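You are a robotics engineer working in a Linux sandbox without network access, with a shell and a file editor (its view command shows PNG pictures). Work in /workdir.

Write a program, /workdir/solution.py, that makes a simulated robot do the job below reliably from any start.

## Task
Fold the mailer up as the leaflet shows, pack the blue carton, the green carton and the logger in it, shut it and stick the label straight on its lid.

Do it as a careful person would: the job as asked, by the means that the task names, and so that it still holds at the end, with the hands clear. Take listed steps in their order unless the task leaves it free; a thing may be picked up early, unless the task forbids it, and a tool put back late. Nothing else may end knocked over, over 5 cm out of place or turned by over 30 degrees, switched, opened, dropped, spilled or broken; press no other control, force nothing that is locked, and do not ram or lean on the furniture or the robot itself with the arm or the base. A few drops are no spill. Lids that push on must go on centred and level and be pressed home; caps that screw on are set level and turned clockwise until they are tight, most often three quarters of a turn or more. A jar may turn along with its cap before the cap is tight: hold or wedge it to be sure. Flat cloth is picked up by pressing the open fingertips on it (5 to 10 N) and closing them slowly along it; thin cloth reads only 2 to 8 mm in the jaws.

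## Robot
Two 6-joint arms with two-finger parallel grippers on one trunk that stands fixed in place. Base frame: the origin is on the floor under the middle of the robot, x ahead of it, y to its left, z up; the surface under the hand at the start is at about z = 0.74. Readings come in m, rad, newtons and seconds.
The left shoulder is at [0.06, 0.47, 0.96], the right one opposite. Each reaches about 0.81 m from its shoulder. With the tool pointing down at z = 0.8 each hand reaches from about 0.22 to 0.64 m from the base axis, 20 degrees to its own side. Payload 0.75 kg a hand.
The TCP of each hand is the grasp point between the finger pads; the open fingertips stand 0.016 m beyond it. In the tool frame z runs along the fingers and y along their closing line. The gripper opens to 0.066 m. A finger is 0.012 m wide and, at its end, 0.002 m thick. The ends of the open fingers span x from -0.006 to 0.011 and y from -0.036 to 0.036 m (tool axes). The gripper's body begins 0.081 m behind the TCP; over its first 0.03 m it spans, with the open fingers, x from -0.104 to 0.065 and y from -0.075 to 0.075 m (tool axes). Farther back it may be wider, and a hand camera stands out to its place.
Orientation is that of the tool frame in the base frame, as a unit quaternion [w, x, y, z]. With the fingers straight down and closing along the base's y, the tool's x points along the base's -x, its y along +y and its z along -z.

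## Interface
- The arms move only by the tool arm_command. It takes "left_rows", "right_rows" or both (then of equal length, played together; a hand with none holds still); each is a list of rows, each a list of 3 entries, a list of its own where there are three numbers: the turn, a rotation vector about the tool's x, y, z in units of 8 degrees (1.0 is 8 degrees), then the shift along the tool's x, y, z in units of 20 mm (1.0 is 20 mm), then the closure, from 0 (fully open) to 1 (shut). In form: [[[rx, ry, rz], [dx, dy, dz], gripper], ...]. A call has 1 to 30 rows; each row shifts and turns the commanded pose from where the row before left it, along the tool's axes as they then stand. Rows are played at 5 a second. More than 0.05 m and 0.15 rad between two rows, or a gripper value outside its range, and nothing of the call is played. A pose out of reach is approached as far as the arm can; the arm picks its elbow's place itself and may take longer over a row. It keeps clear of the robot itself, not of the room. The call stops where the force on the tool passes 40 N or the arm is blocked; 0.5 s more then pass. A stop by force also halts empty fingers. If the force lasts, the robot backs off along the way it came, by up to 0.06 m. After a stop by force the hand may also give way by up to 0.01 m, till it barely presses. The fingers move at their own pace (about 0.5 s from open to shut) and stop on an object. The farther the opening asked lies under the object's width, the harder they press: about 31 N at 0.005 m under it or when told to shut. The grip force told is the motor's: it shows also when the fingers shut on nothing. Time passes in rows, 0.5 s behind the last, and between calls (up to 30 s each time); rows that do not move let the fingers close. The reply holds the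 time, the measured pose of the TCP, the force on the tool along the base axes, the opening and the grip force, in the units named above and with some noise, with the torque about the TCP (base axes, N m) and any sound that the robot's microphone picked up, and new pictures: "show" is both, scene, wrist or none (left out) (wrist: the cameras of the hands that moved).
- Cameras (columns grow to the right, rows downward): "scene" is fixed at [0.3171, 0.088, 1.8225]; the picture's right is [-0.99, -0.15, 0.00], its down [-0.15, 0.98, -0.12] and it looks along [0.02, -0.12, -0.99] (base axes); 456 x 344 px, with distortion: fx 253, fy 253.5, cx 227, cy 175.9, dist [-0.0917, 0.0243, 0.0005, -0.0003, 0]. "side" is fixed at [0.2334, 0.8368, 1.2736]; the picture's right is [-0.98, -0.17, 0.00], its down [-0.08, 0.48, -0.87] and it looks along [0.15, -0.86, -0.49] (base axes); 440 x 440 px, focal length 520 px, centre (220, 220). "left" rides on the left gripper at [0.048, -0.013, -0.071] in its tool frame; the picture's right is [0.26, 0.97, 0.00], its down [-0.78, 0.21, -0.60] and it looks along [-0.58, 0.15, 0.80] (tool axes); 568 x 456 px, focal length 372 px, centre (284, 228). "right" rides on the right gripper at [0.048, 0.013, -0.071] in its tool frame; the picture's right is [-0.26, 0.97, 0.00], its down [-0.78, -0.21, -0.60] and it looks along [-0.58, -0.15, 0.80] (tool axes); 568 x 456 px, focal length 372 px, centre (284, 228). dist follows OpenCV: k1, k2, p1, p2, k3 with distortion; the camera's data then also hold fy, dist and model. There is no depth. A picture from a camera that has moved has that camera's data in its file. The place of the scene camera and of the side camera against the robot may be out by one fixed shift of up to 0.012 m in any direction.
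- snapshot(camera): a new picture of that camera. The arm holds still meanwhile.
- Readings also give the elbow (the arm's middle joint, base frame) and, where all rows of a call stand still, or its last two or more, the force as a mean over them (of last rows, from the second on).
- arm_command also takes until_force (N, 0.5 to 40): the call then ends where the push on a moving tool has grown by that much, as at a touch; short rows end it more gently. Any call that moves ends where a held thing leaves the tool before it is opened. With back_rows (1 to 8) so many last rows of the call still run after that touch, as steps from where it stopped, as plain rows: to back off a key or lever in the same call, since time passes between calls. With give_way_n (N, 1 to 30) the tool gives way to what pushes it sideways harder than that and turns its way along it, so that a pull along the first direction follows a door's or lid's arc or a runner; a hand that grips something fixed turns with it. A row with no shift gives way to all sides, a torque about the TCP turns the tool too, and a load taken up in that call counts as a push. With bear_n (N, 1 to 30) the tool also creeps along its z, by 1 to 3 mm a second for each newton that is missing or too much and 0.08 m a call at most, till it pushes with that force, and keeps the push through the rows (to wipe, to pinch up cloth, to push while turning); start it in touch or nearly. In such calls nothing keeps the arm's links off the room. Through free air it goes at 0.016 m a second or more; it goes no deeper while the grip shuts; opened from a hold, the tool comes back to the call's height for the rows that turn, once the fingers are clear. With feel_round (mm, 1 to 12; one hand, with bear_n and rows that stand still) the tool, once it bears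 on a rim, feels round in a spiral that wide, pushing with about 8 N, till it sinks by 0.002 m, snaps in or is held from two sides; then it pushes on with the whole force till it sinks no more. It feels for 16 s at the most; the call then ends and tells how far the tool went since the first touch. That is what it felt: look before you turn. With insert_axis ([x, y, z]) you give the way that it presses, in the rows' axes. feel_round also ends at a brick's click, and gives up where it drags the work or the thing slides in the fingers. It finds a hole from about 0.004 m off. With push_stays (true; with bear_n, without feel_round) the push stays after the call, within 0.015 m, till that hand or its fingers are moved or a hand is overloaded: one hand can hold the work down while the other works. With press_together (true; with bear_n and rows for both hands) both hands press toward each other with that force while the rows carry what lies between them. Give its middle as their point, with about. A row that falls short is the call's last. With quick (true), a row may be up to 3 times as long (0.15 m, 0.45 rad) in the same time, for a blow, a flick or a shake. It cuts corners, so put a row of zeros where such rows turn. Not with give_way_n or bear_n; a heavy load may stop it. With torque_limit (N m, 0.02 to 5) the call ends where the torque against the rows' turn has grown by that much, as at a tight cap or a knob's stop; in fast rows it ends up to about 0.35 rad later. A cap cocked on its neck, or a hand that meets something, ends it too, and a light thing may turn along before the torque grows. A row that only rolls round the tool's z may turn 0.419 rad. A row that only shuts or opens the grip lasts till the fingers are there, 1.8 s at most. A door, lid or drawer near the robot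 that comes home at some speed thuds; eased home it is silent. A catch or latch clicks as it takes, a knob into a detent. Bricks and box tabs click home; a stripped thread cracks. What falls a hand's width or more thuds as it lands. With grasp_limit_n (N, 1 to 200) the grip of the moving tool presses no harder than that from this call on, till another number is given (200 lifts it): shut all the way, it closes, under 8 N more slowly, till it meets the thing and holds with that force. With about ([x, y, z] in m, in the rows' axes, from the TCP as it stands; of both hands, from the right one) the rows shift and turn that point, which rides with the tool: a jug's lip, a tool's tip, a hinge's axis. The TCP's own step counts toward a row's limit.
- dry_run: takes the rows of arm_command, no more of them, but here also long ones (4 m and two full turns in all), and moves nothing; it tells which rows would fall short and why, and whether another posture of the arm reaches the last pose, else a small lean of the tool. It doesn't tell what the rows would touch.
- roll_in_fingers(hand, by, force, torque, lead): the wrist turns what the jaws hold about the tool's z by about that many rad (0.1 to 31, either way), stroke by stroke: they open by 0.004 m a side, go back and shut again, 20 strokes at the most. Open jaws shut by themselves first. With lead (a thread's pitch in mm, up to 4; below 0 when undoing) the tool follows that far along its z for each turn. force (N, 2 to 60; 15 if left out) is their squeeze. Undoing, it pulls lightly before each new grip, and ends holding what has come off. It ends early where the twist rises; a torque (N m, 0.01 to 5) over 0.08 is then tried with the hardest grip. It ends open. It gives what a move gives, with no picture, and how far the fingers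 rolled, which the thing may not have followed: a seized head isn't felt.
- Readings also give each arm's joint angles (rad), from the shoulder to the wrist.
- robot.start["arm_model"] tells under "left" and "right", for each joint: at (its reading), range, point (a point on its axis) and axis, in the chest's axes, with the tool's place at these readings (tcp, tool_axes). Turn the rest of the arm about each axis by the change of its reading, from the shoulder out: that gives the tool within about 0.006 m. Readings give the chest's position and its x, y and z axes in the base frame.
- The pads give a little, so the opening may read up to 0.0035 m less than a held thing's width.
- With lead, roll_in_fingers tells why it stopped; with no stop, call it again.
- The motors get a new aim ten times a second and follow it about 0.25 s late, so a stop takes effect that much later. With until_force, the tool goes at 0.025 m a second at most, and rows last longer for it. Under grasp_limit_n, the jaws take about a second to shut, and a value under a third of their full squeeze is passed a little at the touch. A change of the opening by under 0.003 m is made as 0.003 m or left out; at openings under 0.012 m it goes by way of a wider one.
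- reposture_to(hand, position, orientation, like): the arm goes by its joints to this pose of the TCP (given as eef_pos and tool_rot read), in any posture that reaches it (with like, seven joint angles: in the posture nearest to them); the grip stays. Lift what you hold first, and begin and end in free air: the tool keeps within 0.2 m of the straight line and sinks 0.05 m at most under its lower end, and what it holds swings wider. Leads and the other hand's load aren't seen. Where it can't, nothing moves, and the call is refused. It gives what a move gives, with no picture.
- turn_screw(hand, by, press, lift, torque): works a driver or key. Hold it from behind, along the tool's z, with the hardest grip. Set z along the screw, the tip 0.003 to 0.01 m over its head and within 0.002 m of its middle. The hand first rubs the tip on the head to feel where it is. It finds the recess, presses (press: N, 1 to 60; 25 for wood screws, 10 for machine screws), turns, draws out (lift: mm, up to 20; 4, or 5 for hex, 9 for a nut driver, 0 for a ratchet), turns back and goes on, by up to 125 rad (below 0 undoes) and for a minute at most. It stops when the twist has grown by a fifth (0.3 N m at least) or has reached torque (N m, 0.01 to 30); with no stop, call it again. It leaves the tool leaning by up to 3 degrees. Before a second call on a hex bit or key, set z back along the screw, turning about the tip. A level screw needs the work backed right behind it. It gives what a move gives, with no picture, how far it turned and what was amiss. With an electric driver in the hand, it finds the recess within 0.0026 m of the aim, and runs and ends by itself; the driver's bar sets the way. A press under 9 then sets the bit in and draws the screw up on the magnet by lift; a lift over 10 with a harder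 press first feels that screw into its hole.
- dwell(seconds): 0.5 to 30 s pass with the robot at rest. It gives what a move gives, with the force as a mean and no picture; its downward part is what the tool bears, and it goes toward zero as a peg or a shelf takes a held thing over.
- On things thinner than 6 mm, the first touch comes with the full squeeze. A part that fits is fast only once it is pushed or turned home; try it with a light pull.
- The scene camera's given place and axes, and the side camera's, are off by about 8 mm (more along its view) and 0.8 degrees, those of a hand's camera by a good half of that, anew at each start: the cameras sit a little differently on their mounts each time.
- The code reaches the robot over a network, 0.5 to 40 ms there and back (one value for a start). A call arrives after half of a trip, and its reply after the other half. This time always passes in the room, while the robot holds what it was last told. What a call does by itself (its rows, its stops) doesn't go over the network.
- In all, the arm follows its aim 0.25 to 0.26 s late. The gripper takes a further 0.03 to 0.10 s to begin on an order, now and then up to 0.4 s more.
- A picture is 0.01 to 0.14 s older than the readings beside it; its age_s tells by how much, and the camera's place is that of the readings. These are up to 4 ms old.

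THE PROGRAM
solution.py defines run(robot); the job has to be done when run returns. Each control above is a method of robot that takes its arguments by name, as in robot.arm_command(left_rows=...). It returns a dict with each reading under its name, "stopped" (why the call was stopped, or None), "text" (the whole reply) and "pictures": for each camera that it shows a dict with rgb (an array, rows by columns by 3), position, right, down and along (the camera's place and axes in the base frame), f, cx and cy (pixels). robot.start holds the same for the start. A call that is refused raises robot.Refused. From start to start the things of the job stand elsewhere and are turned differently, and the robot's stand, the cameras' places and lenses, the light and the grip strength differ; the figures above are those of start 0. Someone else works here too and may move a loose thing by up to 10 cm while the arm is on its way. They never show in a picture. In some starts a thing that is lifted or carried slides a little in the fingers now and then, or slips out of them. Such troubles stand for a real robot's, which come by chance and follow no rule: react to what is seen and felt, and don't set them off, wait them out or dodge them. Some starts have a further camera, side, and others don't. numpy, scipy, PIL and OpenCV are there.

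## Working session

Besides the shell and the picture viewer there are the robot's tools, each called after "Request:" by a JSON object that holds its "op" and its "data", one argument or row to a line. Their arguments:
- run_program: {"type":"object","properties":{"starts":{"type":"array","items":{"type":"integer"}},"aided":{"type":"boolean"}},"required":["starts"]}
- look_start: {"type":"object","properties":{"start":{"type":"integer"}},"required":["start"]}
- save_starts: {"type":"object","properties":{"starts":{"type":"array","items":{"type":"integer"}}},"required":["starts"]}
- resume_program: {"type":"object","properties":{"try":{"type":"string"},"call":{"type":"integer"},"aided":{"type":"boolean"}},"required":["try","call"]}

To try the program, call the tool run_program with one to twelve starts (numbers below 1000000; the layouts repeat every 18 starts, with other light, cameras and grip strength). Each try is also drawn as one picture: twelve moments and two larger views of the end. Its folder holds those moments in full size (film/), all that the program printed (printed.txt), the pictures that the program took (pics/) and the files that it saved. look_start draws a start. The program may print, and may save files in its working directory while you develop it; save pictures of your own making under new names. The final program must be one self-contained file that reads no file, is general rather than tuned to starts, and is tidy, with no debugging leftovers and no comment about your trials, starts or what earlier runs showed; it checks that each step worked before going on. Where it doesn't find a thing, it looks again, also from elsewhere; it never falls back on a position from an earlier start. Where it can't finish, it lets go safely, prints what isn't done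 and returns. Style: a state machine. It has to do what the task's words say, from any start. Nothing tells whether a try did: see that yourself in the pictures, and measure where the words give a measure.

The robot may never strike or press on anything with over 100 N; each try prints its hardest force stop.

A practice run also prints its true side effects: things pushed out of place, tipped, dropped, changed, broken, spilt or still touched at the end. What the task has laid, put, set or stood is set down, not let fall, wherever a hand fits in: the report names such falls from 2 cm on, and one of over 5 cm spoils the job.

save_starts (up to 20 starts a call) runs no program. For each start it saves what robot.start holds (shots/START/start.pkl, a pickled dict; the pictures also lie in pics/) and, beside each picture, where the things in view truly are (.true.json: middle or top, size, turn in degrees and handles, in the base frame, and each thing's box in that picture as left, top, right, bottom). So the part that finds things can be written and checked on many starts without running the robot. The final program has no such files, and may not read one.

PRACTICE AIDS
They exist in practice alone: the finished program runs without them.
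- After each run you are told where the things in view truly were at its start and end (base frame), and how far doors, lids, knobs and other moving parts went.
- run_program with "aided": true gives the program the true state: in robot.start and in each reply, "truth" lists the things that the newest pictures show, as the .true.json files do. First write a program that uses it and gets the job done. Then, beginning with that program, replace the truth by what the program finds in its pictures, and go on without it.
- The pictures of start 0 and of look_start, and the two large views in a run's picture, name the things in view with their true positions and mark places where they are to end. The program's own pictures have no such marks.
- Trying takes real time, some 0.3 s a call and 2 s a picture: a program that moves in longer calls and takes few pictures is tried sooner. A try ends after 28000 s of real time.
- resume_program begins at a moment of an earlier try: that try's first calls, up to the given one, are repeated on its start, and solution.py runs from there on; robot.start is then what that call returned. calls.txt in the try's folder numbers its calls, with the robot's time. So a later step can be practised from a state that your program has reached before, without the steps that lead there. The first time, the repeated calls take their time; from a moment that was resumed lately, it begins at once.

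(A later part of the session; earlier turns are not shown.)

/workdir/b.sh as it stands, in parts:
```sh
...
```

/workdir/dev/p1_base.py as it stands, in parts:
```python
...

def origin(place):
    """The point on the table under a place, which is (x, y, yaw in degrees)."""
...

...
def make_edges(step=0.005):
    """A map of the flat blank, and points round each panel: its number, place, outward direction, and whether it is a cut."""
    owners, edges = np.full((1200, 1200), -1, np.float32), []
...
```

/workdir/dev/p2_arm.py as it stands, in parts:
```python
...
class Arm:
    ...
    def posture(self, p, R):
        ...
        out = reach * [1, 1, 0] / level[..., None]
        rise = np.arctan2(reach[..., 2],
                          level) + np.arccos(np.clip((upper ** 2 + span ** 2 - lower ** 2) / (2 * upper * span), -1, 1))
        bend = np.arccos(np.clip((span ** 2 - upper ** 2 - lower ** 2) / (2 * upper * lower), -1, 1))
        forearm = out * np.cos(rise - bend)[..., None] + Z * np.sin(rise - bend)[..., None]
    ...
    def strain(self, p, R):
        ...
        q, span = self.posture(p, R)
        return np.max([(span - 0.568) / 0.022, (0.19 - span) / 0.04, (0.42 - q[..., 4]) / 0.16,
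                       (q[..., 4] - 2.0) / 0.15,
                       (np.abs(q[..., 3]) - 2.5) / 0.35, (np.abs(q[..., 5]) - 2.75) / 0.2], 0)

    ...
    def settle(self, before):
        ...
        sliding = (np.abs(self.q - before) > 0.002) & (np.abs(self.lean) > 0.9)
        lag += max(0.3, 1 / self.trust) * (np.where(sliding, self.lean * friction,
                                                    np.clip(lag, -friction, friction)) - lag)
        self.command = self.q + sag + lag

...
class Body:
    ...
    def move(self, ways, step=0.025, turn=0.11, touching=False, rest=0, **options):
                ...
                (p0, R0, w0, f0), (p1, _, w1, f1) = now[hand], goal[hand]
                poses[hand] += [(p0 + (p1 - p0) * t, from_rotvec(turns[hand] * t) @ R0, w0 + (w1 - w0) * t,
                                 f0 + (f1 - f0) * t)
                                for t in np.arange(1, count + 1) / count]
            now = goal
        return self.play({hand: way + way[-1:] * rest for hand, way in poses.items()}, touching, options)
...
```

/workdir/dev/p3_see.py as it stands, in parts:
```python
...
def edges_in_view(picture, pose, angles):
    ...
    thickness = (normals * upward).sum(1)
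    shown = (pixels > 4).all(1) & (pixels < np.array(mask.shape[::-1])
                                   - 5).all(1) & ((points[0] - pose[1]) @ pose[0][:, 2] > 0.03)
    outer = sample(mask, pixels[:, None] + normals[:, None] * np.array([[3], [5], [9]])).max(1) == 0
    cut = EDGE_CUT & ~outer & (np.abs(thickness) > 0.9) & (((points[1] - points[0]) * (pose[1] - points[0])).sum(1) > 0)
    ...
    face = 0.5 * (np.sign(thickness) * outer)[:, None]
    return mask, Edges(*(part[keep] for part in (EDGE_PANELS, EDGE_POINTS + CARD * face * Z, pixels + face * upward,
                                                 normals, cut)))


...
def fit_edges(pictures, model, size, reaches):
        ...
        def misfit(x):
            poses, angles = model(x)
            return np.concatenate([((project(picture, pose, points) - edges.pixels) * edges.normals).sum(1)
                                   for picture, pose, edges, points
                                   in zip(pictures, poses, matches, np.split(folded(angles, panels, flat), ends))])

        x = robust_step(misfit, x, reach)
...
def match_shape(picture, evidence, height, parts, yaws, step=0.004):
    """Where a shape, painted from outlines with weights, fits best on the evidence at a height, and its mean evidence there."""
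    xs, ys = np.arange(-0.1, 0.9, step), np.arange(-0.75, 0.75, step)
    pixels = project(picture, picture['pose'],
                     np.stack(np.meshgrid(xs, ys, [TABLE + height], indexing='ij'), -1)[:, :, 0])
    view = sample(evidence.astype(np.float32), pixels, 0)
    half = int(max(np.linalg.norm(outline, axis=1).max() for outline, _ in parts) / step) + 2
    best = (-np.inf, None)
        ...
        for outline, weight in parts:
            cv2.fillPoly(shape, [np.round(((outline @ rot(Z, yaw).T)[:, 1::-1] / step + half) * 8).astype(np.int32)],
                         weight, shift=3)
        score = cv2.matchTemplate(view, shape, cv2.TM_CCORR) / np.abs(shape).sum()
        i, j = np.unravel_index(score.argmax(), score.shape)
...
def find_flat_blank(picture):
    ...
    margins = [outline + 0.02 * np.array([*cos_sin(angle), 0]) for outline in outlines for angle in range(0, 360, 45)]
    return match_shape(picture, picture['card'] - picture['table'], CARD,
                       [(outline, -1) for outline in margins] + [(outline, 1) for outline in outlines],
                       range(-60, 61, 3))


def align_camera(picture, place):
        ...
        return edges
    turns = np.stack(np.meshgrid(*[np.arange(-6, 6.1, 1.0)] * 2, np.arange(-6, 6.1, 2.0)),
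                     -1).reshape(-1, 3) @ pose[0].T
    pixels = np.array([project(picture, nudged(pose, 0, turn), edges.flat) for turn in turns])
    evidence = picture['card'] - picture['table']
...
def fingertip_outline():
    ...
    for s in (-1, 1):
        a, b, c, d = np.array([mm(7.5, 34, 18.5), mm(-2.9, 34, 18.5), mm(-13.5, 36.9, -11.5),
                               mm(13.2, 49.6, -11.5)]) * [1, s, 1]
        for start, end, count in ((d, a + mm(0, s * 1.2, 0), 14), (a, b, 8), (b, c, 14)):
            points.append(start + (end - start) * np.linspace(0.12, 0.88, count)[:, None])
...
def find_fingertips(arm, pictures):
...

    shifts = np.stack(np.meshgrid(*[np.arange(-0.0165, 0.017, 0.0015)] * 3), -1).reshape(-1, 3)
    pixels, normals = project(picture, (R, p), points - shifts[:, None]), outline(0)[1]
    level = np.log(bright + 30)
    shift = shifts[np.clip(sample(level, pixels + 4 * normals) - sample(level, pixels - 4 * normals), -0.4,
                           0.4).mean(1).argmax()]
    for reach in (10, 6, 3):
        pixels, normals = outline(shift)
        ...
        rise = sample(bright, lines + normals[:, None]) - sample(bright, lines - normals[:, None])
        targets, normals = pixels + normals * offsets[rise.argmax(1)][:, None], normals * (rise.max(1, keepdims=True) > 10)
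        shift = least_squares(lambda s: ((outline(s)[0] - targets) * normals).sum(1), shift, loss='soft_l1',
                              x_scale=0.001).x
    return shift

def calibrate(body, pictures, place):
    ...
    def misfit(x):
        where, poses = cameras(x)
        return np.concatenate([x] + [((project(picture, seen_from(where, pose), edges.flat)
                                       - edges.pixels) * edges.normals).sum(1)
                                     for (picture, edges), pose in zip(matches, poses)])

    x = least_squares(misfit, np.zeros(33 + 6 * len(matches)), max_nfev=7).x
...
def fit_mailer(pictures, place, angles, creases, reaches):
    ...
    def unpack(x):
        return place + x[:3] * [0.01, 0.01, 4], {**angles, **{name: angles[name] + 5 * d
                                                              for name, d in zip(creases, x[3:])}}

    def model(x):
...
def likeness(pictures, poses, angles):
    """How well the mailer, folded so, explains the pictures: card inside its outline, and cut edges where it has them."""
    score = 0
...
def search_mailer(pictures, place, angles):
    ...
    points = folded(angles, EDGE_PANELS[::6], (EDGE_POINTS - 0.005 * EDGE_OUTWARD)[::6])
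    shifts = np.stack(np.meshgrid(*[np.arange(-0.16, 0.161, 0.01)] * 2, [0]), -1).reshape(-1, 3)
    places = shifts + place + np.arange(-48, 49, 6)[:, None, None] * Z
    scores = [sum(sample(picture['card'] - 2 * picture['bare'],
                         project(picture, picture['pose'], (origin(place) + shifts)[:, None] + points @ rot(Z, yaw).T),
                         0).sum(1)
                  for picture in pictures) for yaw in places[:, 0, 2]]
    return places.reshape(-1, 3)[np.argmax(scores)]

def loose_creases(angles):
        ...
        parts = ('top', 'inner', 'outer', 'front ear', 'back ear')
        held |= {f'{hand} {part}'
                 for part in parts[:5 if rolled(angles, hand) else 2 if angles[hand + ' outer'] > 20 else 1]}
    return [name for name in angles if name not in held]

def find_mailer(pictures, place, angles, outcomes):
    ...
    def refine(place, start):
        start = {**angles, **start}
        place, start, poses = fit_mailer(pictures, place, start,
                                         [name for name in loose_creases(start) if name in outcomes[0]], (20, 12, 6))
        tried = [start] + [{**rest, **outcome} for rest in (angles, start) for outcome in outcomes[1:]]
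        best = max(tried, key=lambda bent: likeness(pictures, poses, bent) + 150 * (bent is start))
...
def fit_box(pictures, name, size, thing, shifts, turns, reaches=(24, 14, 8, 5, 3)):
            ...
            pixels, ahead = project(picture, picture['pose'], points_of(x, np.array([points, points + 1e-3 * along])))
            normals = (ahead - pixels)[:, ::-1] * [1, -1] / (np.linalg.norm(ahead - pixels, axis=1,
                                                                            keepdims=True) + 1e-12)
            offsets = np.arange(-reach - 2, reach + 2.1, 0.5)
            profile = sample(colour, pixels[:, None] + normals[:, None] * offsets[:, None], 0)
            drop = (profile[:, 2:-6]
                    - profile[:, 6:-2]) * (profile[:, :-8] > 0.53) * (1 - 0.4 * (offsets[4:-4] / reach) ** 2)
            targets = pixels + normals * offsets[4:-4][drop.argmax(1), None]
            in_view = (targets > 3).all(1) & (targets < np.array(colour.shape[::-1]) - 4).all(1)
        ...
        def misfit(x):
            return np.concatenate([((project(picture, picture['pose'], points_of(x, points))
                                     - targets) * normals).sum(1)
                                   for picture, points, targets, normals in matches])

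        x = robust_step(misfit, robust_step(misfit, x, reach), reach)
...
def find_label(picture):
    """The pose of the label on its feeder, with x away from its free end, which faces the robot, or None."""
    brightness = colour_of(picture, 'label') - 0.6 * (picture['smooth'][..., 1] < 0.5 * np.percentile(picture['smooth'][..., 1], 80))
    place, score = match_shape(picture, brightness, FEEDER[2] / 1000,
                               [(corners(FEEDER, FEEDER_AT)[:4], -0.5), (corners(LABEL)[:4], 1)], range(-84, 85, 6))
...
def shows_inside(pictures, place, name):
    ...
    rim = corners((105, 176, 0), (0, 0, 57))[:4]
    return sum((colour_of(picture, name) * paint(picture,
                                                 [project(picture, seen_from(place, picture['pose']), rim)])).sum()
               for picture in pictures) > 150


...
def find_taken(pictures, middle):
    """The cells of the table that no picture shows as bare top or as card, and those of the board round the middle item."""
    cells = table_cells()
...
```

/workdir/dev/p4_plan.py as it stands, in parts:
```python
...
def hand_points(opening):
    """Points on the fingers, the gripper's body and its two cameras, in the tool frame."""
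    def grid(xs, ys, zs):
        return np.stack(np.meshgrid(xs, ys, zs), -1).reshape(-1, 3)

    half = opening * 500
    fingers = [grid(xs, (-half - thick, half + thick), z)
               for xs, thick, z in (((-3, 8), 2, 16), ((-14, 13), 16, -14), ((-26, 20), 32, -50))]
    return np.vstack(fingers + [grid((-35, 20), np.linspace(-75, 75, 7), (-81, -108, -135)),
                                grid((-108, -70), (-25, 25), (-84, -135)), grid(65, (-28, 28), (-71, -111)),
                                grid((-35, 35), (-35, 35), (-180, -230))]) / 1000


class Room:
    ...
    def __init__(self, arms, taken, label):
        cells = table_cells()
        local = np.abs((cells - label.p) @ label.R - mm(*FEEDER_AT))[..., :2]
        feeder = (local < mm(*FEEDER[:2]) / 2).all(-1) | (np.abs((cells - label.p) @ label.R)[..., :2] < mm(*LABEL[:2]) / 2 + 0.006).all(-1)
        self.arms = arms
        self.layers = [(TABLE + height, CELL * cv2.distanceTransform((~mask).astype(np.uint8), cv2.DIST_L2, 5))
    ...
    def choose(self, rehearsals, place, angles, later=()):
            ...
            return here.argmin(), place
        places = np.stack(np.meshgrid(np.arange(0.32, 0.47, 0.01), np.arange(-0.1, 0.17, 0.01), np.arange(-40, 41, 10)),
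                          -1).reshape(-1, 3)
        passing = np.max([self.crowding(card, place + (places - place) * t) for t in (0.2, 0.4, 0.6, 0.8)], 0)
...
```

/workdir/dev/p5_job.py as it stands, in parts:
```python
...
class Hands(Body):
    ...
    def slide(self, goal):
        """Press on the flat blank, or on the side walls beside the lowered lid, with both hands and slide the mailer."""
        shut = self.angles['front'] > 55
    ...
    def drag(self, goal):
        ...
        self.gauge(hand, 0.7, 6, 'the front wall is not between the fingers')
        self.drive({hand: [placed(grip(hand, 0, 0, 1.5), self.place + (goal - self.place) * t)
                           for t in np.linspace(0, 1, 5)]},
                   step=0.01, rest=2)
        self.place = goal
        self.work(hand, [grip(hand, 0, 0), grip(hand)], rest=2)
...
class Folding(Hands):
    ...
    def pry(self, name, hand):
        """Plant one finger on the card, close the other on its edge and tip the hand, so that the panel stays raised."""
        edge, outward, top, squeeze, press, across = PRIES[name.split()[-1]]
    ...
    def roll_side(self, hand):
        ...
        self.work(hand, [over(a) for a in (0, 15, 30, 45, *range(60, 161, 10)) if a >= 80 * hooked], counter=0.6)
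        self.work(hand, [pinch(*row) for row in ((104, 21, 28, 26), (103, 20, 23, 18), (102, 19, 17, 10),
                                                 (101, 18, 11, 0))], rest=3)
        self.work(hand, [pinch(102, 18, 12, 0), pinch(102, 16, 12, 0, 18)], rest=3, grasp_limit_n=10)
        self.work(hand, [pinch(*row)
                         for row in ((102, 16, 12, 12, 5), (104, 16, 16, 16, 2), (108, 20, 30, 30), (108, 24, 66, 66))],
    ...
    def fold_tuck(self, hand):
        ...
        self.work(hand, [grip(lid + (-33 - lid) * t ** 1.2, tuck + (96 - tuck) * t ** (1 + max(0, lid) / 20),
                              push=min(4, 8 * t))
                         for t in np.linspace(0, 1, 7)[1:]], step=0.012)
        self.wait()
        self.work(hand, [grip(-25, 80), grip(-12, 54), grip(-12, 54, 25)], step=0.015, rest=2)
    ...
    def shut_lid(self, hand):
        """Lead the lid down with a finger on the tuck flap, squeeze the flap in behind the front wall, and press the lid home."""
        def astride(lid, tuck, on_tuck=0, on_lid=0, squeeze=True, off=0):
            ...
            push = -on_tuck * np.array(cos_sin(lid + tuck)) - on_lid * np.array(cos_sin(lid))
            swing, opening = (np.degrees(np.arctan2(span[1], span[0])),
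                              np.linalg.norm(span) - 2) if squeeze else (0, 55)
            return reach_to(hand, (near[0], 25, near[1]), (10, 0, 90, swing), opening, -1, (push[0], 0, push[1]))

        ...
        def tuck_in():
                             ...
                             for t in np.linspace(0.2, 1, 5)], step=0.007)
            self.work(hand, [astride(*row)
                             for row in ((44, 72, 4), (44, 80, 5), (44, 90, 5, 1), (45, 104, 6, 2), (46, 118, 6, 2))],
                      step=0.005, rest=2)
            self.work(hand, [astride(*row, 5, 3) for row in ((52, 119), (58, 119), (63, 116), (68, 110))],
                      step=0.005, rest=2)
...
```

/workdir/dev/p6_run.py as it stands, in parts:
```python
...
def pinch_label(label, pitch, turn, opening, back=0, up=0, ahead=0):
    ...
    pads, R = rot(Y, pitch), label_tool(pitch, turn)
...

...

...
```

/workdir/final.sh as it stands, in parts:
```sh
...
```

```bash
cd /workdir/dev; sed -n 321,490p p6_run.py; cat p7_main.py
```

```text
            place, score = find_flat_blank(picture)
            if score > 0.5:
                return place, picture
        raise Setback('the flat mailer is not to be seen')

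    def calibrate_on_blank(self):
        """Calibrate the arms and the cameras on pictures of the blank, and return these."""
        place, picture = self.find_blank()
        pictures = [picture] + [self.look(name) for name in self.fixed if name != 'scene']
        for hand in HANDS:
            for u, v, distance, tilt in SURVEY:
                target = placed(reach_to(hand, (u, v, -16), (0, 0, 0)), place).p
                self.fly({hand: self.aim_camera(hand, target, distance + 0.02 * self.attempt, tilt)})
                pictures.append(self.look(hand))
            self.fly({hand: aside(hand)})
        if apart(place, self.find_blank()[0]) > 0.012:
            raise Setback('the mailer has moved')
        self.place = calibrate(self, pictures, place)
        self.pictures = pictures + [dict(prepare(self.robot.start['pictures'][name]), name=name) for name in self.fixed]
        for picture in self.pictures:
            picture['pose'] = self.fixed.get(picture['name']) or self.arms[picture['name']].camera(picture['q'])

    def survey(self):
        """Find the mailer, the items and the label, and map what stands on the table."""
        if self.place is None:
            self.calibrate_on_blank()
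        for name in (*ITEMS, 'label'):
            self.search(name, 'right' if name == 'label' else 'left')
        self.room = Room(self.arms, find_taken(self.pictures, self.things['green carton']), self.things['label'])
        self.grip = self.label_grip()

    def inspect(self, outcomes=({},)):
        """Measure the mailer's place and creases; where the pictures do not bear the result out, look again from elsewhere."""
        for distance, tilt in ((0.36, (11, 5, 65)), (0.44, (0, 0, 40)), (0.42, (5, -8, 100))):
            targets = {hand: reach_to(hand, (20, 70 if self.angles[hand + ' outer'] < 60 else 25, 20), (0, 0, 0))
                       for hand in HANDS}
            self.fly({hand: self.aim_camera(hand, placed(targets[hand], self.place).p, distance, tilt)
                      for hand in HANDS})
            self.pictures = [self.look(name) for name in (*HANDS, 'scene')]
            place, angles, wrong = find_mailer(self.pictures, self.place, self.angles, outcomes)
            moved, self.place = apart(place, self.place), place
            if wrong < 0.2 and moved < 0.05:
                self.angles = angles
                return
        raise Trouble('the mailer does not look as it should')

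    def confirm(self, hands):
        """Whether the mailer seems to lie where it was last seen."""
        pictures = [self.look(name) for name in (*hands, 'scene')[:2]]
        place, _, poses = fit_mailer(pictures, self.place, self.angles, [], (20, 12, 6, 3))
        return apart(place, self.place) < 0.006 and mismatch(pictures, poses, self.angles) < 0.3

    def end_walls(self, hand):
        """The angles of the front and the back wall, as one hand sees them while the other holds them."""
        self.fly({hand: self.aim_camera(hand, origin(self.place) + mm(0, 0, 20), 0.36, (11, 5, 65))})
        pictures = [self.look(hand), self.look('scene')]
        poses = [seen_from(self.place, picture['pose']) for picture in pictures]
        guesses = [{**self.angles, 'front': a, 'back': b} for a in range(72, 93, 4) for b in range(72, 93, 4)]
        guess = max(guesses, key=partial(likeness, pictures, poses))
        angles = fit_mailer(pictures, self.place, guess, loose_creases(guess), (12, 6, 3, 3))[1]
        return np.array([angles['front'], angles['back']])

    def edge_height(self, name):
        R, t = panel_poses(self.angles)[name]
        return 1000 * (BLANK[name][3] @ R.T + t)[:, 2].max() - CARD * 500

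    def packed(self, name):
        return not self.loads and shows_inside(self.pictures[:2], self.place, name)

    def labelled(self):
        """Whether the label lies on the lid, straight and within its edges."""
        mailer = Thing(origin(self.place), rot(Z, self.place[2]))
        label, share = fit_box(self.pictures[:2], 'label', LABEL, absolute(Thing(mm(*LABEL_AT), np.eye(3)), mailer),
                               (10, 10, 1), (0, 0, 6))
        label = relative(label, mailer)
        self.label_at = 1000 * label.p
        return share > 0.45 and abs(label.R[1, 0]) < 0.14 and abs(label.p[0]) < 0.015

    def states(self):
        def bend(title, acts, name, least, expected):
            """The more often a crease has been worked, the less is asked of it."""
            outcomes = [{name: angle} for angle in (expected, *range(0, 118 if expected > 78 else 93, 6))]
            return State(title, acts, lambda: self.angles[name] >= least - 2 * self.attempt, outcomes)

        def pry(title, acts, name):
            return bend(title, acts, name, 0,
                        15)._replace(done=lambda: self.edge_height(name) >= (11 if name == 'front' else 7), tries=7)

        def either(act, *arguments):
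            return [partial(act, *arguments, hand) for hand in HANDS]

        def roll(hand, first):
            upright = {'front': 88, 'back': 86, hand + ' outer': 90, hand + ' top': 84, hand + ' inner': 96,
                       **{f'{side} {wall} ear': 84 if first and side != hand else 90 for side in HANDS
                          for wall in ('front', 'back')}}
            sprung = [{hand + ' outer': a, hand + ' top': b, hand + ' inner': b + 14} for a in range(30, 91, 10)
                      for b in range(0, 64, 7)]
            return [State(f'roll the {hand} inner wall in', [partial(self.roll_side, hand)], partial(self.rolled, hand),
                          [upright] + sprung, 6, audible=True),
                    State(f'lock the {hand} side wall', [partial(self.lock_side, hand)],
                          lambda: self.clicks >= 2 or self.attempt > 2)]

        bent = [{'tuck': 52, 'lid': -10}] + [{'lid': a, 'tuck': b} for a in range(-24, 25, 8)
                                             for b in range(10, 91, 10)]
        shut = [{'lid': 90, 'tuck': 88, 'left wing': 89, 'right wing': 89}]
        shut += [{'lid': a, 'tuck': b} for a in range(-20, 76, 7) for b in (40, 55, 70, 85)]
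        return [
            State('survey the table', [self.survey], lambda: self.room is not None),
            *(pry(f'pry the {hand} side flap', [partial(self.pry, hand + ' inner', hand)], hand + ' inner')
              for hand in HANDS),
            pry('pry the front wall', either(self.pry, 'front'), 'front'),
            bend('raise the front wall', either(self.raise_front), 'front', 68, 76),
            pry('pry the tuck flap', either(self.pry, 'tuck'), 'tuck'),
            bend('raise the back wall', either(self.raise_back), 'back', 68, 77),
            *(bend(f'fold the {hand} {wall} ear in', [partial(self.fold_ear, wall, hand)], f'{hand} {wall} ear', 70, 79)
              for hand in HANDS for wall in ('back', 'front')),
            *(bend(f'raise the {hand} side wall', [partial(self.raise_side, hand)], hand + ' outer', 28, 43)
              for hand in HANDS[::-1]),
            *roll('left', True), *roll('right', False),
            *(State(f'pack the {name}', [partial(self.pack, name)], partial(self.packed, name), tries=5)
              for name in ITEMS),
            *(bend(f'fold the {hand} wing in', [partial(self.fold_wing, hand)], hand + ' wing', 76, 85)
              for hand in HANDS),
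            bend('bend the tuck flap', either(self.fold_tuck), 'tuck', 42, 52)._replace(outcomes=bent),
            State('shut the lid', either(self.shut_lid), lambda: self.angles['lid'] > 85, shut, 7, self.stick_label),
            State('stick the label on', [self.stick_label], self.labelled, tries=5),
            State('smooth the label', either(self.smooth_label), lambda: self.labelled() and self.smoothed, tries=2)]

    def achieve(self, state):
        """Act and look, till the state's goal is seen to hold."""
        self.attempt = 0
        while not state.done():
            if self.attempt == state.tries:
                raise Trouble(f'it did not work in {state.tries} attempts')
            if self.attempt:
                print(f'{state.name}: attempt {self.attempt + 1}')
            outcomes = [{}, *state.outcomes]
            try:
                (self.bring(state.acts, state.later) if self.room else state.acts[0])()
                outcomes = state.outcomes
            except Setback as setback:
                print(f'{state.name}: {setback}')
                self.back_off()
            if self.room:
                self.inspect(state.outcomes[:1] if state.audible and self.clicks else outcomes)
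            self.attempt += 1

    def work_through(self):
        """Go through the states in order; return the names of those that are not done."""
        states = self.states()
        for k, state in enumerate(states):
            try:
                self.achieve(state)
            except Exception as trouble:
                print(f'could not {state.name}: {trouble}')
                return [state.name for state in states[k:]]
        return []

    def finish(self):
        """Let go of everything and draw the hands back."""
        for step in (self.back_off, self.put_back, lambda: self.fly({hand: aside(hand) for hand in HANDS})):
            try:
                step()
            except Setback as trouble:
                print(f'while drawing back: {trouble}')


def run(robot):
    job = Job(robot)
    undone = job.work_through()
    job.finish()
    print('not done: ' + '; '.join(undone) if undone else 'the mailer is folded, packed, shut and labelled')
```

```bash
cd /workdir/dev; mkdir -p pre_tidy; cp p1_base.py p2_arm.py p3_see.py p4_plan.py p5_job.py p6_run.py pre_tidy/; cat sub.py; cat > tidy1.py <<'EOF'
exec(open('sub.py').read())
sub('p1_base.py',
 '"""A map of the flat blank, and points round each panel: its number, place, outward direction, and whether it is a cut."""',
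 '"""A map of the flat blank, and points round each panel: its number, their place and their outward direction."""')
sub('p2_arm.py',
'''        rise = np.arctan2(reach[..., 2],
                          level) + np.arccos(np.clip((upper ** 2 + span ** 2 - lower ** 2) / (2 * upper * span), -1, 1))
''','''        rise = np.arctan2(reach[..., 2], level)
        rise = rise + np.arccos(np.clip((upper ** 2 + span ** 2 - lower ** 2) / (2 * upper * span), -1, 1))
''',
'''        return np.max([(span - 0.568) / 0.022, (0.19 - span) / 0.04, (0.42 - q[..., 4]) / 0.16,
                       (q[..., 4] - 2.0) / 0.15,
''','''        return np.max([(span - 0.568) / 0.022, (0.19 - span) / 0.04,
                       (0.42 - q[..., 4]) / 0.16, (q[..., 4] - 2.0) / 0.15,
''',
'''        lag += max(0.3, 1 / self.trust) * (np.where(sliding, self.lean * friction,
                                                    np.clip(lag, -friction, friction)) - lag)
''','''        expected = np.where(sliding, self.lean * friction, np.clip(lag, -friction, friction))
        lag += max(0.3, 1 / self.trust) * (expected - lag)
''',
'''                poses[hand] += [(p0 + (p1 - p0) * t, from_rotvec(turns[hand] * t) @ R0, w0 + (w1 - w0) * t,
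                                 f0 + (f1 - f0) * t)
                                for t in np.arange(1, count + 1) / count]
''','''                poses[hand] += [(p0 + (p1 - p0) * t, from_rotvec(turns[hand] * t) @ R0,
                                 w0 + (w1 - w0) * t, f0 + (f1 - f0) * t) for t in np.arange(1, count + 1) / count]
''')
sub('p3_see.py',
'''    shown = (pixels > 4).all(1) & (pixels < np.array(mask.shape[::-1])
                                   - 5).all(1) & ((points[0] - pose[1]) @ pose[0][:, 2] > 0.03)
''','''    shown = (pixels > 4).all(1) & (pixels < np.array(mask.shape[::-1]) - 5).all(1)
    shown &= (points[0] - pose[1]) @ pose[0][:, 2] > 0.03
''',
'''    return mask, Edges(*(part[keep] for part in (EDGE_PANELS, EDGE_POINTS + CARD * face * Z, pixels + face * upward,
                                                 normals, cut)))
''','''    edges = (EDGE_PANELS, EDGE_POINTS + CARD * face * Z, pixels + face * upward, normals, cut)
    return mask, Edges(*(part[keep] for part in edges))
''',
'"""Where a shape, painted from outlines with weights, fits best on the evidence at a height, and its mean evidence there."""',
'"""Where a shape, painted from outlines with weights, fits best on the evidence at a height, and how well."""',
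'''    pixels = project(picture, picture['pose'],
                     np.stack(np.meshgrid(xs, ys, [TABLE + height], indexing='ij'), -1)[:, :, 0])
    view = sample(evidence.astype(np.float32), pixels, 0)
''','''    plane = np.stack(np.meshgrid(xs, ys, [TABLE + height], indexing='ij'), -1)[:, :, 0]
    view = sample(evidence.astype(np.float32), project(picture, picture['pose'], plane), 0)
''',
'''            cv2.fillPoly(shape, [np.round(((outline @ rot(Z, yaw).T)[:, 1::-1] / step + half) * 8).astype(np.int32)],
                         weight, shift=3)
''','''            cells = (outline @ rot(Z, yaw).T)[:, 1::-1] / step + half
            cv2.fillPoly(shape, [np.round(cells * 8).astype(np.int32)], weight, shift=3)
''',
'''    return match_shape(picture, picture['card'] - picture['table'], CARD,
                       [(outline, -1) for outline in margins] + [(outline, 1) for outline in outlines],
                       range(-60, 61, 3))
''','''    parts = [(outline, -1) for outline in margins] + [(outline, 1) for outline in outlines]
    return match_shape(picture, picture['card'] - picture['table'], CARD, parts, range(-60, 61, 3))
''',
'''    turns = np.stack(np.meshgrid(*[np.arange(-6, 6.1, 1.0)] * 2, np.arange(-6, 6.1, 2.0)),
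                     -1).reshape(-1, 3) @ pose[0].T
''','''    turns = lattice(*[np.arange(-6, 6.1, 1.0)] * 2, np.arange(-6, 6.1, 2.0)) @ pose[0].T
''',
'''        a, b, c, d = np.array([mm(7.5, 34, 18.5), mm(-2.9, 34, 18.5), mm(-13.5, 36.9, -11.5),
                               mm(13.2, 49.6, -11.5)]) * [1, s, 1]
''','''        a, b, c, d = mm((7.5, 34, 18.5), (-2.9, 34, 18.5), (-13.5, 36.9, -11.5), (13.2, 49.6, -11.5)) * [1, s, 1]
''',
'''np.stack(np.meshgrid(*[np.arange(-0.0165, 0.017, 0.0015)] * 3), -1).reshape(-1, 3)''',
'''lattice(*[np.arange(-0.0165, 0.017, 0.0015)] * 3)''',
'''    shift = shifts[np.clip(sample(level, pixels + 4 * normals) - sample(level, pixels - 4 * normals), -0.4,
                           0.4).mean(1).argmax()]
''','''    contrast = sample(level, pixels + 4 * normals) - sample(level, pixels - 4 * normals)
    shift = shifts[np.clip(contrast, -0.4, 0.4).mean(1).argmax()]
''',
'''        targets, normals = pixels + normals * offsets[rise.argmax(1)][:, None], normals * (rise.max(1, keepdims=True) > 10)
        shift = least_squares(lambda s: ((outline(s)[0] - targets) * normals).sum(1), shift, loss='soft_l1',
                              x_scale=0.001).x
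''','''        targets = pixels + normals * offsets[rise.argmax(1)][:, None]
        normals = normals * (rise.max(1, keepdims=True) > 10)
        shift = least_squares(lambda s: ((outline(s)[0] - targets) * normals).sum(1), shift,
                              loss='soft_l1', x_scale=0.001).x
''',
'''        return np.concatenate([x] + [((project(picture, seen_from(where, pose), edges.flat)
                                       - edges.pixels) * edges.normals).sum(1)
                                     for (picture, edges), pose in zip(matches, poses)])
''','''        errors = [((project(picture, seen_from(where, pose), edges.flat) - edges.pixels) * edges.normals).sum(1)
                  for (picture, edges), pose in zip(matches, poses)]
        return np.concatenate([x] + errors)
''',
'''        return place + x[:3] * [0.01, 0.01, 4], {**angles, **{name: angles[name] + 5 * d
                                                              for name, d in zip(creases, x[3:])}}
''','''        bent = {name: angles[name] + 5 * d for name, d in zip(creases, x[3:])}
        return place + x[:3] * [0.01, 0.01, 4], {**angles, **bent}
''',
'"""How well the mailer, folded so, explains the pictures: card inside its outline, and cut edges where it has them."""',
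'"""How well the mailer, folded so, explains the pictures: card inside its outline, and its cut edges in place."""',
'''np.stack(np.meshgrid(*[np.arange(-0.16, 0.161, 0.01)] * 2, [0]), -1).reshape(-1, 3)''',
'''lattice(*[np.arange(-0.16, 0.161, 0.01)] * 2, [0])''',
'''    scores = [sum(sample(picture['card'] - 2 * picture['bare'],
                         project(picture, picture['pose'], (origin(place) + shifts)[:, None] + points @ rot(Z, yaw).T),
                         0).sum(1)
                  for picture in pictures) for yaw in places[:, 0, 2]]
''','''    scores = []
    for yaw in places[:, 0, 2]:
        moved = (origin(place) + shifts)[:, None] + points @ rot(Z, yaw).T
        scores.append(sum(
            sample(picture['card'] - 2 * picture['bare'], project(picture, picture['pose'], moved), 0).sum(1)
            for picture in pictures))
''',
'''        held |= {f'{hand} {part}'
                 for part in parts[:5 if rolled(angles, hand) else 2 if angles[hand + ' outer'] > 20 else 1]}
''','''        count = 5 if rolled(angles, hand) else 2 if angles[hand + ' outer'] > 20 else 1
        held |= {f'{hand} {part}' for part in parts[:count]}
''',
'''        place, start, poses = fit_mailer(pictures, place, start,
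                                         [name for name in loose_creases(start) if name in outcomes[0]], (20, 12, 6))
''','''        worked = [name for name in loose_creases(start) if name in outcomes[0]]
        place, start, poses = fit_mailer(pictures, place, start, worked, (20, 12, 6))
''',
'''            normals = (ahead - pixels)[:, ::-1] * [1, -1] / (np.linalg.norm(ahead - pixels, axis=1,
                                                                            keepdims=True) + 1e-12)
''','''            course = ahead - pixels
            normals = course[:, ::-1] * [1, -1] / (np.linalg.norm(course, axis=1, keepdims=True) + 1e-12)
''',
'''            drop = (profile[:, 2:-6]
                    - profile[:, 6:-2]) * (profile[:, :-8] > 0.53) * (1 - 0.4 * (offsets[4:-4] / reach) ** 2)
''','''            nearness = 1 - 0.4 * (offsets[4:-4] / reach) ** 2
            drop = (profile[:, 2:-6] - profile[:, 6:-2]) * (profile[:, :-8] > 0.53) * nearness
''',
'''            return np.concatenate([((project(picture, picture['pose'], points_of(x, points))
                                     - targets) * normals).sum(1)
                                   for picture, points, targets, normals in matches])
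''','''            return np.concatenate([
                ((project(picture, picture['pose'], points_of(x, points)) - targets) * normals).sum(1)
                for picture, points, targets, normals in matches])
''',
'''    brightness = colour_of(picture, 'label') - 0.6 * (picture['smooth'][..., 1] < 0.5 * np.percentile(picture['smooth'][..., 1], 80))
''','''    green = picture['smooth'][..., 1]
    brightness = colour_of(picture, 'label') - 0.6 * (green < 0.5 * np.percentile(green, 80))
''',
'''    return sum((colour_of(picture, name) * paint(picture,
                                                 [project(picture, seen_from(place, picture['pose']), rim)])).sum()
               for picture in pictures) > 150
''','''    insides = [paint(picture, [project(picture, seen_from(place, picture['pose']), rim)]) for picture in pictures]
    return sum((colour_of(picture, name) * inside).sum() for picture, inside in zip(pictures, insides)) > 150
''',
'"""The cells of the table that no picture shows as bare top or as card, and those of the board round the middle item."""',
'"""The cells of the table that no picture shows as bare top or card, and the board round the middle item."""')
sub('p1_base.py','''def origin(place):''','''def lattice(xs, ys, zs):
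    return np.stack(np.meshgrid(xs, ys, zs), -1).reshape(-1, 3)


def origin(place):''')
sub('p4_plan.py',
'''    def grid(xs, ys, zs):
        return np.stack(np.meshgrid(xs, ys, zs), -1).reshape(-1, 3)

''','',
'''    fingers = [grid(xs,''','''    fingers = [lattice(xs,''',
'''    return np.vstack(fingers + [grid((-35, 20), np.linspace(-75, 75, 7), (-81, -108, -135)),
                                grid((-108, -70), (-25, 25), (-84, -135)), grid(65, (-28, 28), (-71, -111)),
                                grid((-35, 35), (-35, 35), (-180, -230))]) / 1000
''','''    return np.vstack(fingers + [lattice((-35, 20), np.linspace(-75, 75, 7), (-81, -108, -135)),
                                lattice((-108, -70), (-25, 25), (-84, -135)), lattice(65, (-28, 28), (-71, -111)),
                                lattice((-35, 35), (-35, 35), (-180, -230))]) / 1000
''',
'''        local = np.abs((cells - label.p) @ label.R - mm(*FEEDER_AT))[..., :2]
        feeder = (local < mm(*FEEDER[:2]) / 2).all(-1) | (np.abs((cells - label.p) @ label.R)[..., :2] < mm(*LABEL[:2]) / 2 + 0.006).all(-1)
''','''        local = ((cells - label.p) @ label.R)[..., :2]
        feeder = (np.abs(local - mm(*FEEDER_AT[:2])) < mm(*FEEDER[:2]) / 2).all(-1)
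        feeder |= (np.abs(local) < mm(*LABEL[:2]) / 2 + 0.006).all(-1)
''',
'''np.stack(np.meshgrid(np.arange(0.32, 0.47, 0.01), np.arange(-0.1, 0.17, 0.01), np.arange(-40, 41, 10)),
                          -1).reshape(-1, 3)''','''lattice(np.arange(0.32, 0.47, 0.01), np.arange(-0.1, 0.17, 0.01), np.arange(-40, 41, 10))''')
sub('p5_job.py',
'"""Press on the flat blank, or on the side walls beside the lowered lid, with both hands and slide the mailer."""',
'"""Press with both hands on the flat blank, or on the side walls beside the lowered lid, and slide it."""',
'"""Plant one finger on the card, close the other on its edge and tip the hand, so that the panel stays raised."""',
'"""Plant one finger on the card, close the other on its edge and tip the hand, to raise the panel."""',
'"""Lead the lid down with a finger on the tuck flap, squeeze the flap in behind the front wall, and press the lid home."""',
'"""Lead the lid down by the tuck flap, squeeze the flap in behind the front wall, and press the lid home."""',
'''        self.drive({hand: [placed(grip(hand, 0, 0, 1.5), self.place + (goal - self.place) * t)
                           for t in np.linspace(0, 1, 5)]},
                   step=0.01, rest=2)
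''','''        way = [placed(grip(hand, 0, 0, 1.5), self.place + (goal - self.place) * t) for t in np.linspace(0, 1, 5)]
        self.drive({hand: way}, step=0.01, rest=2)
''',
'''        self.work(hand, [pinch(*row)
                         for row in ((102, 16, 12, 12, 5), (104, 16, 16, 16, 2), (108, 20, 30, 30), (108, 24, 66, 66))],
                  grasp_limit_n=200)
''','''        self.work(hand, [pinch(*row) for row in ((102, 16, 12, 12, 5), (104, 16, 16, 16, 2), (108, 20, 30, 30),
                                                 (108, 24, 66, 66))], grasp_limit_n=200)
''',
'''                              push=min(4, 8 * t))
                         for t in np.linspace(0, 1, 7)[1:]], step=0.012)
''','''                              push=min(4, 8 * t)) for t in np.linspace(0, 1, 7)[1:]], step=0.012)
''',
'''            swing, opening = (np.degrees(np.arctan2(span[1], span[0])),
                              np.linalg.norm(span) - 2) if squeeze else (0, 55)
''','''            swing = np.degrees(np.arctan2(span[1], span[0])) if squeeze else 0
            opening = np.linalg.norm(span) - 2 if squeeze else 55
''',
'''            self.work(hand, [astride(*row)
                             for row in ((44, 72, 4), (44, 80, 5), (44, 90, 5, 1), (45, 104, 6, 2), (46, 118, 6, 2))],
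                      step=0.005, rest=2)
''','''            self.work(hand, [astride(*row) for row in ((44, 72, 4), (44, 80, 5), (44, 90, 5, 1), (45, 104, 6, 2),
                                                       (46, 118, 6, 2))], step=0.005, rest=2)
''')
sub('p6_run.py',
'''"""The hand astride the label's free end, its pads pitched down; as it closes, the lower pad rises and bends the end up."""''',
'''"""The hand astride the label's free end, pitched down; as it closes, the lower pad rises and bends the end up."""''',
'"""Carry an item over and lower it to the floor; by a side wall the hand leans in, to keep its finger off the wall."""',
'"""Carry an item over and lower it to the floor; by a side wall the hand leans in, to keep clear of it."""',
'''"""Measure the mailer's place and creases; where the pictures do not bear the result out, look again from elsewhere."""''',
'''"""Measure the mailer's place and creases; where the pictures contradict that, look again from elsewhere."""''',
'''        rows = [(66, 30, up) for up in (45, 28, 12, 0)] + [(66,), (34,), (22,)] + [(0, 0, up)
                                                                                   for up in range(0, 106, 21)]
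''','''        rows = [(66, 30, up) for up in (45, 28, 12, 0)] + [(66,), (34,), (22,)]
        rows += [(0, 0, up) for up in range(0, 106, 21)]
''',
'''            return bend(title, acts, name, 0,
                        15)._replace(done=lambda: self.edge_height(name) >= (11 if name == 'front' else 7), tries=7)
''','''            least = 11 if name == 'front' else 7
            return bend(title, acts, name, 0, 15)._replace(done=lambda: self.edge_height(name) >= least, tries=7)
''',
'''            upright = {'front': 88, 'back': 86, hand + ' outer': 90, hand + ' top': 84, hand + ' inner': 96,
                       **{f'{side} {wall} ear': 84 if first and side != hand else 90 for side in HANDS
                          for wall in ('front', 'back')}}
            sprung = [{hand + ' outer': a, hand + ' top': b, hand + ' inner': b + 14} for a in range(30, 91, 10)
                      for b in range(0, 64, 7)]
''','''            ears = {f'{side} {wall} ear': 84 if first and side != hand else 90
                    for side in HANDS for wall in ('front', 'back')}
            upright = {'front': 88, 'back': 86, hand + ' outer': 90, hand + ' top': 84, hand + ' inner': 96, **ears}
            sprung = [{hand + ' outer': a, hand + ' top': b, hand + ' inner': b + 14}
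                      for a in range(30, 91, 10) for b in range(0, 64, 7)]
''',
'''        bent = [{'tuck': 52, 'lid': -10}] + [{'lid': a, 'tuck': b} for a in range(-24, 25, 8)
                                             for b in range(10, 91, 10)]
''','''        bent = [{'tuck': 52, 'lid': -10}]
        bent += [{'lid': a, 'tuck': b} for a in range(-24, 25, 8) for b in range(10, 91, 10)]
''',
'''        stations += [(side, np.array([x, SIDE[side] * y, TABLE + 0.04])) for side in (hand, OTHER[hand])
                     for x, y in STATIONS]
''','''        stations += [(side, np.array([x, SIDE[side] * y, TABLE + 0.04]))
                     for side in (hand, OTHER[hand]) for x, y in STATIONS]
''')
EOF
python3 tidy1.py; cd ..; ./final.sh; awk 'length>120 {print FILENAME":"FNR": "$0}' solution.py; python3 -m pyflakes solution.py 2>&1 | head; cat dev/mock3.py | head -60
```

```text
def sub(f,*pairs):
    f='/workdir/dev/'+f; s=open(f).read()
    for a,b in zip(pairs[::2],pairs[1::2]):
        assert s.count(a)==1,(f,a,s.count(a)); s=s.replace(a,b)
    open(f,'w').write(s)
def between(f,a,b,new):
    f='/workdir/dev/'+f; s=open(f).read(); i=s.index(a); j=s.index(b,i) if b else len(s); open(f,'w').write(s[:i]+new+s[j:])
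2078 solution.py
python3.13: No module named pyflakes
"""kinematic dry run of the whole job over the saved starts"""
import runpy,pickle,sys,copy,numpy as np,io,contextlib,os,json,glob,time
os.chdir('/tmp'); G=runpy.run_path('/workdir/solution.py'); g=G['run'].__globals__; globals().update({k:v for k,v in g.items() if not k.startswith('__')})
class Refused(Exception): pass
class Mock:
    Refused=Refused
    def __init__(s,n):
        s.start=pickle.load(open(f'/workdir/shots/{n}/start.pkl','rb')); s.calls=0; s.rows=0; s.worst={}
        s.start['truth']=[t for f in glob.glob(f'/workdir/shots/{n}/pics/*.true.json') for t in json.load(open(f))['things']]
    def bind(s,b):
        s.b=b; s.arms=copy.deepcopy(b.arms); s.cmd={h:a.chain(a.command)[:2] for h,a in s.arms.items()}; s.w={h:a.width for h,a in s.arms.items()}
    def reply(s):
        r=dict(stopped=None,text='',pictures=s.start['pictures'])
        for h,a in s.arms.items():
            p,R=a.chain(a.q)[:2]; x,y,z,w=Rotation.from_matrix(R).as_quat()
            r.update({h+'_eef_pos':p,h+'_tool_rot':[w,x,y,z],h+'_joint angles':np.insert(a.q,2,0),h+'_gripper_width':s.w[h],h+'_wrist_force':np.zeros(3),h+'_moment':np.zeros(3),h+'_gripper_force':0})
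        return r
    def arm_command(s,**k):
        s.calls+=1; n=len(k.get('left_rows') or k.get('right_rows'))
        for i in range(n):
            for h,a in s.arms.items():
                if not k.get(h+'_rows'): continue
                r,d,c=k[h+'_rows'][i]; r=np.radians(8)*np.array(r); d=0.02*np.array(d)
                if np.linalg.norm(d)>0.05 or np.linalg.norm(r)>0.15: raise Refused(f'row {i} {h} {np.linalg.norm(d)} {np.linalg.norm(r)}')
                p,R=s.cmd[h]; s.cmd[h]=(p+R@d,R@from_rotvec(r)); q,miss=a.solve(*s.cmd[h],a.q); a.q=q-a.softness(q)[0]; s.w[h]=0.066*(1-c)
                if miss>0.001: s.worst[s.b.state,h,'miss']=round(miss,3)
                if abs(q[4])<0.22 or abs(q[3])>2.9 or abs(q[5])>2.95 or q[4]>2.15: s.worst[s.b.state,h]=np.round(q,2)
            P={h:hand_points(s.w[h])@a.chain(a.q)[1].T+a.chain(a.q)[0] for h,a in s.arms.items()}
            d=np.linalg.norm(P['left'][:,None]-P['right'],axis=2).min()
            if d<0.02: s.worst[s.b.state,'hands']=min(round(d,3),s.worst.get((s.b.state,'hands'),1))
            if s.b.room:
                for h in P:
                    d=s.b.room.gap(P[h],not s.b.state.startswith(('pack','stick'))).min()
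                    if d<0.006: s.worst[s.b.state,h,'room']=min(round(d,3),s.worst.get((s.b.state,h,'room'),1))
        s.rows+=n; return s.reply()
    def dwell(s,**k): s.calls+=1; return s.reply()
    def snapshot(s,**k): s.calls+=1; return s.reply()
AFTER={'pry the H side flap':{'H top':8,'H inner':8},'pry the front wall':{'front':20},'raise the front wall':{'front':77},'pry the tuck flap':{'tuck':13},'raise the back wall':{'back':77},
 'fold the H back ear in':{'H back ear':80},'fold the H front ear in':{'H front ear':80},'raise the H side wall':{'H outer':40,'H top':15,'H inner':15},
 'roll the H inner wall in':{'H outer':90,'H top':82,'H inner':97,'front':88,'back':88,'H back ear':90,'H front ear':90},'fold the H wing in':{'H wing':82},'bend the tuck flap':{'tuck':53,'lid':-11},'shut the lid':{'lid':91,'tuck':88,'left wing':89,'right wing':89}}
AFTER={k.replace('H',h):{a.replace('H',h):b for a,b in v.items()} for k,v in AFTER.items() for h in HANDS}
class M(Job):
    state='survey'
    def look(s,name): return {}
    def confirm(s,hands): return True
    def inspect(s,outcomes=({},)):
        distance,tilt=0.36,(11,5,65)
        targets = {hand: reach_to(hand, (20, 70 if s.angles[hand + ' outer'] < 60 else 25, 20), (0, 0, 0)) for hand in HANDS}
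        s.fly({hand: s.aim_camera(hand, placed(targets[hand], s.place).p, distance, tilt) for hand in HANDS})
    def end_walls(s,hand): s.fly({hand: s.aim_camera(hand, origin(s.place) + mm(0, 0, 20), 0.36, (11, 5, 65))}); return UPRIGHT
    def gauge(s,hand,low,high,t): return (low+high)/2
    def spot(s,name,picture): s.things.setdefault(name,true_thing(s.robot,name)); return True
    def sight_held(s,hand,name,held,*a): return held
    def slide(s,goal): print(' s:'+s.state.replace('the ','')[:14],np.round(goal*[100,100,1]).astype(int),end=''); Job.slide(s,goal)
    def drag(s,goal): print(' d:'+s.state.replace('the ','')[:16],np.round(goal*[100,100,1]).astype(int),end=''); Job.drag(s,goal)
    def nudge(s,name,by): print(' nudge',name,round(by,3),end=''); Job.nudge(s,name,by)
for n in map(int,sys.argv[1:]):
    m=Mock(n); j=M(Spy(m)); m.bind(j); T=j.robot.truth; j.place=true_place(j.robot); print('start',n,j.place*[1000,1000,1],end=''); t0=time.time(); j.label_at=np.array(LABEL_AT)
    if any(k not in T for k in (*ITEMS,'label')): print('  truth incomplete'); continue
    cells=table_cells(); taken=cells[...,0]>0.68; th=true_thing(j.robot,'green carton')
```

```bash
cd /workdir; ./b.sh; ls shots | tr '\n' ' '; (timeout 500 python3 dev/mock3.py 0 3 7 2>&1 | cut -c1-600) ; ./final.sh; cat dev/replay.py | head -50
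```

```text
0 1 10 101 103 104 106 107 108 11 112 113 12 13 14 15 16 17 2 3 4 5 6 7 8 9 96 97 start 0 [334. -28. -24.] grip (52, -15) s:pry left side  [33 -3  0] s:pry right side [33  2  0] s:pry front wall [39  2  0] s:raise front wa [ 39   2 -20] d:pry tuck flap [ 38   0 -40] d:raise back wall [ 33   0 -10] d:fold left back e [ 37  -2 -10] d:fold right back  [46  2 10] d:raise right side [46  3 20] d:raise left side  [ 46  -3 -10] d:roll right inner [46  7 20] d:pack blue carton [43  6  0] d:fold right wing  [36 -2  0] d:shut lid [40  4 30]
   432 calls 3962 rows 25 s
   near limit ('shut the lid', 'hands') 0.017
start 3 [365. -15. -27.] grip (52, -15) s:pry front wall [39 -2  0] s:raise front wa [ 39  -2 -20] d:pry tuck flap [ 33 -10 -20] d:raise back wall [ 33  -2 -10] d:fold left back e [ 35  -5 -10] d:fold right back  [44 -1  0] d:raise right side [39  1  0] d:raise left side  [38 -8  0] d:roll left inner  [ 46  -1 -20] d:roll right inner [46  5 10] d:pack blue carton [44  4  0] d:fold left wing i [41  6  0] d:fold right wing  [35 -1  0] d:shut lid [40  4 30]
   425 calls 3873 rows 23 s
   near limit ('pry the left side flap', 'left', 'room') 0.005
   near limit ('shut the lid', 'hands') 0.017
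start 7 [339.  -3.   8.] grip (52, -10) s:pry front wall [39 -1  0] s:raise front wa [ 39  -1 -20] d:pry tuck flap [ 39  -3 -40] d:raise back wall [ 33  -3 -10] d:fold left back e [ 35  -5 -10] d:fold right back  [38 -1 20] d:raise right side [46  0 10] d:raise left side  [ 45  -2 -10] d:roll right inner [44  7 10] d:pack blue carton [43  6  0] d:fold right wing  [36 -2  0] d:shut lid [40  8 20]
   411 calls 3816 rows 21 s
   near limit ('shut the lid', 'hands') 0.019
2078 solution.py
"""replay.py RUN [from-state] : what a try of the final build believed, from its pictures (moves are left out)"""
from vz import *
from vz import _pack
run=sys.argv[1]; n=int(run.split('start')[1]); FROM=sys.argv[2] if len(sys.argv)>2 else ''
class R0:
    start=pickle.load(open(f'/workdir/shots/{n}/start.pkl','rb'))
files=shots(run); LOG=[]
class Replay(Job):
    loud=not FROM; k=0; shown={}
    def move(s,*a,**k): return True
    def fly(s,goals): pass
    def wait(s,*a): pass
    def back_off(s): s.holder=None
    def gauge(s,hand,low,high,t): return (low+high)/2
    def pry(s,edge,outward,top,squeeze,press,across,hand):
        if s.rehearsed is not None: return Job.pry(s,edge,outward,top,squeeze,press,across,hand)
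        s.hover({hand:None})
    def hover(s,goals):
        if s.rehearsed is not None: return Job.hover(s,goals)
        if not s.confirm(goals): print('DOUBT'); s.inspect()
    def sight_held(s,hand,name,held,camera,*a): s.look(camera); return held
    def roll_side(s,hand): Job.roll_side(s,hand); s.clicks=2*(s.rehearsed is None and run not in NOCLICK)
    def slide(s,goal): s.say('slide',goal*[1000,1000,1]); Job.slide(s,goal)
    def drag(s,goal): s.say('drag',goal*[1000,1000,1]); Job.drag(s,goal)
    def say(s,*a):
        if s.loud: print('  ',*a)
    def end_walls(s,hand): r=Job.end_walls(s,hand); s.say('walls',r); return r
    def inspect(s,outcomes=({},)):
        before=(s.place,dict(s.angles))
        try: Job.inspect(s,outcomes)
        finally: LOG.append(dict(k=s.k,state=s.state,before=before,outcomes=outcomes,place=s.place,angles=dict(s.angles),poses=[p['pose'] for p in s.pictures],files=[p['file'] for p in s.pictures]))
        ch=[k for k,v in s.angles.items() if abs(v-s.shown.get(k,0))>2.5]; s.shown={**s.shown,**{k:s.angles[k] for k in ch}}
        s.say(os.path.basename(files[s.k-1])[:3],' '.join(f'{short(k)}={s.angles[k]:.0f}' for k in ch),'|',s.place*[1000,1000,1])
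    def achieve(s,state):
        s.state=state.name; s.loud=s.loud or state.name.startswith(FROM); s.say(state.name); Job.achieve(s,state)
    def look(s,name):
        p=prepare(picture(files[s.k])); s.k+=1; assert p['name']==name,(p['file'],name)
        if name in HANDS:
            a=s.raw[name]; Rc,pc=camera_pose(p); Rc=Rotation.from_matrix(Rc).as_matrix(); Rm,pm=s.rel[name]; R=Rc@Rm.T; t=pc-R@pm
            p['q']=a.solve(t,R,a.posture(t,R)[0])[0]
        p['pose']=s.arms[name].camera(p['q']) if name in HANDS else s.fixed[name]
        return p
NOCLICK=('102_start103',)
j=Replay(R0); j.raw={h:Arm(R0.start,h) for h in HANDS}; j.rel={}
for h in HANDS:
    Rc,pc=camera_pose(R0.start['pictures'][h]); R=from_quat(R0.start[h+'_tool_rot']); j.rel[h]=(R.T@Rotation.from_matrix(Rc).as_matrix(),R.T@(pc-R0.start[h+'_eef_pos']))
j.work_through(); pickle.dump(LOG,open(f'/workdir/runs/{run}/replay.pkl','wb'))
```

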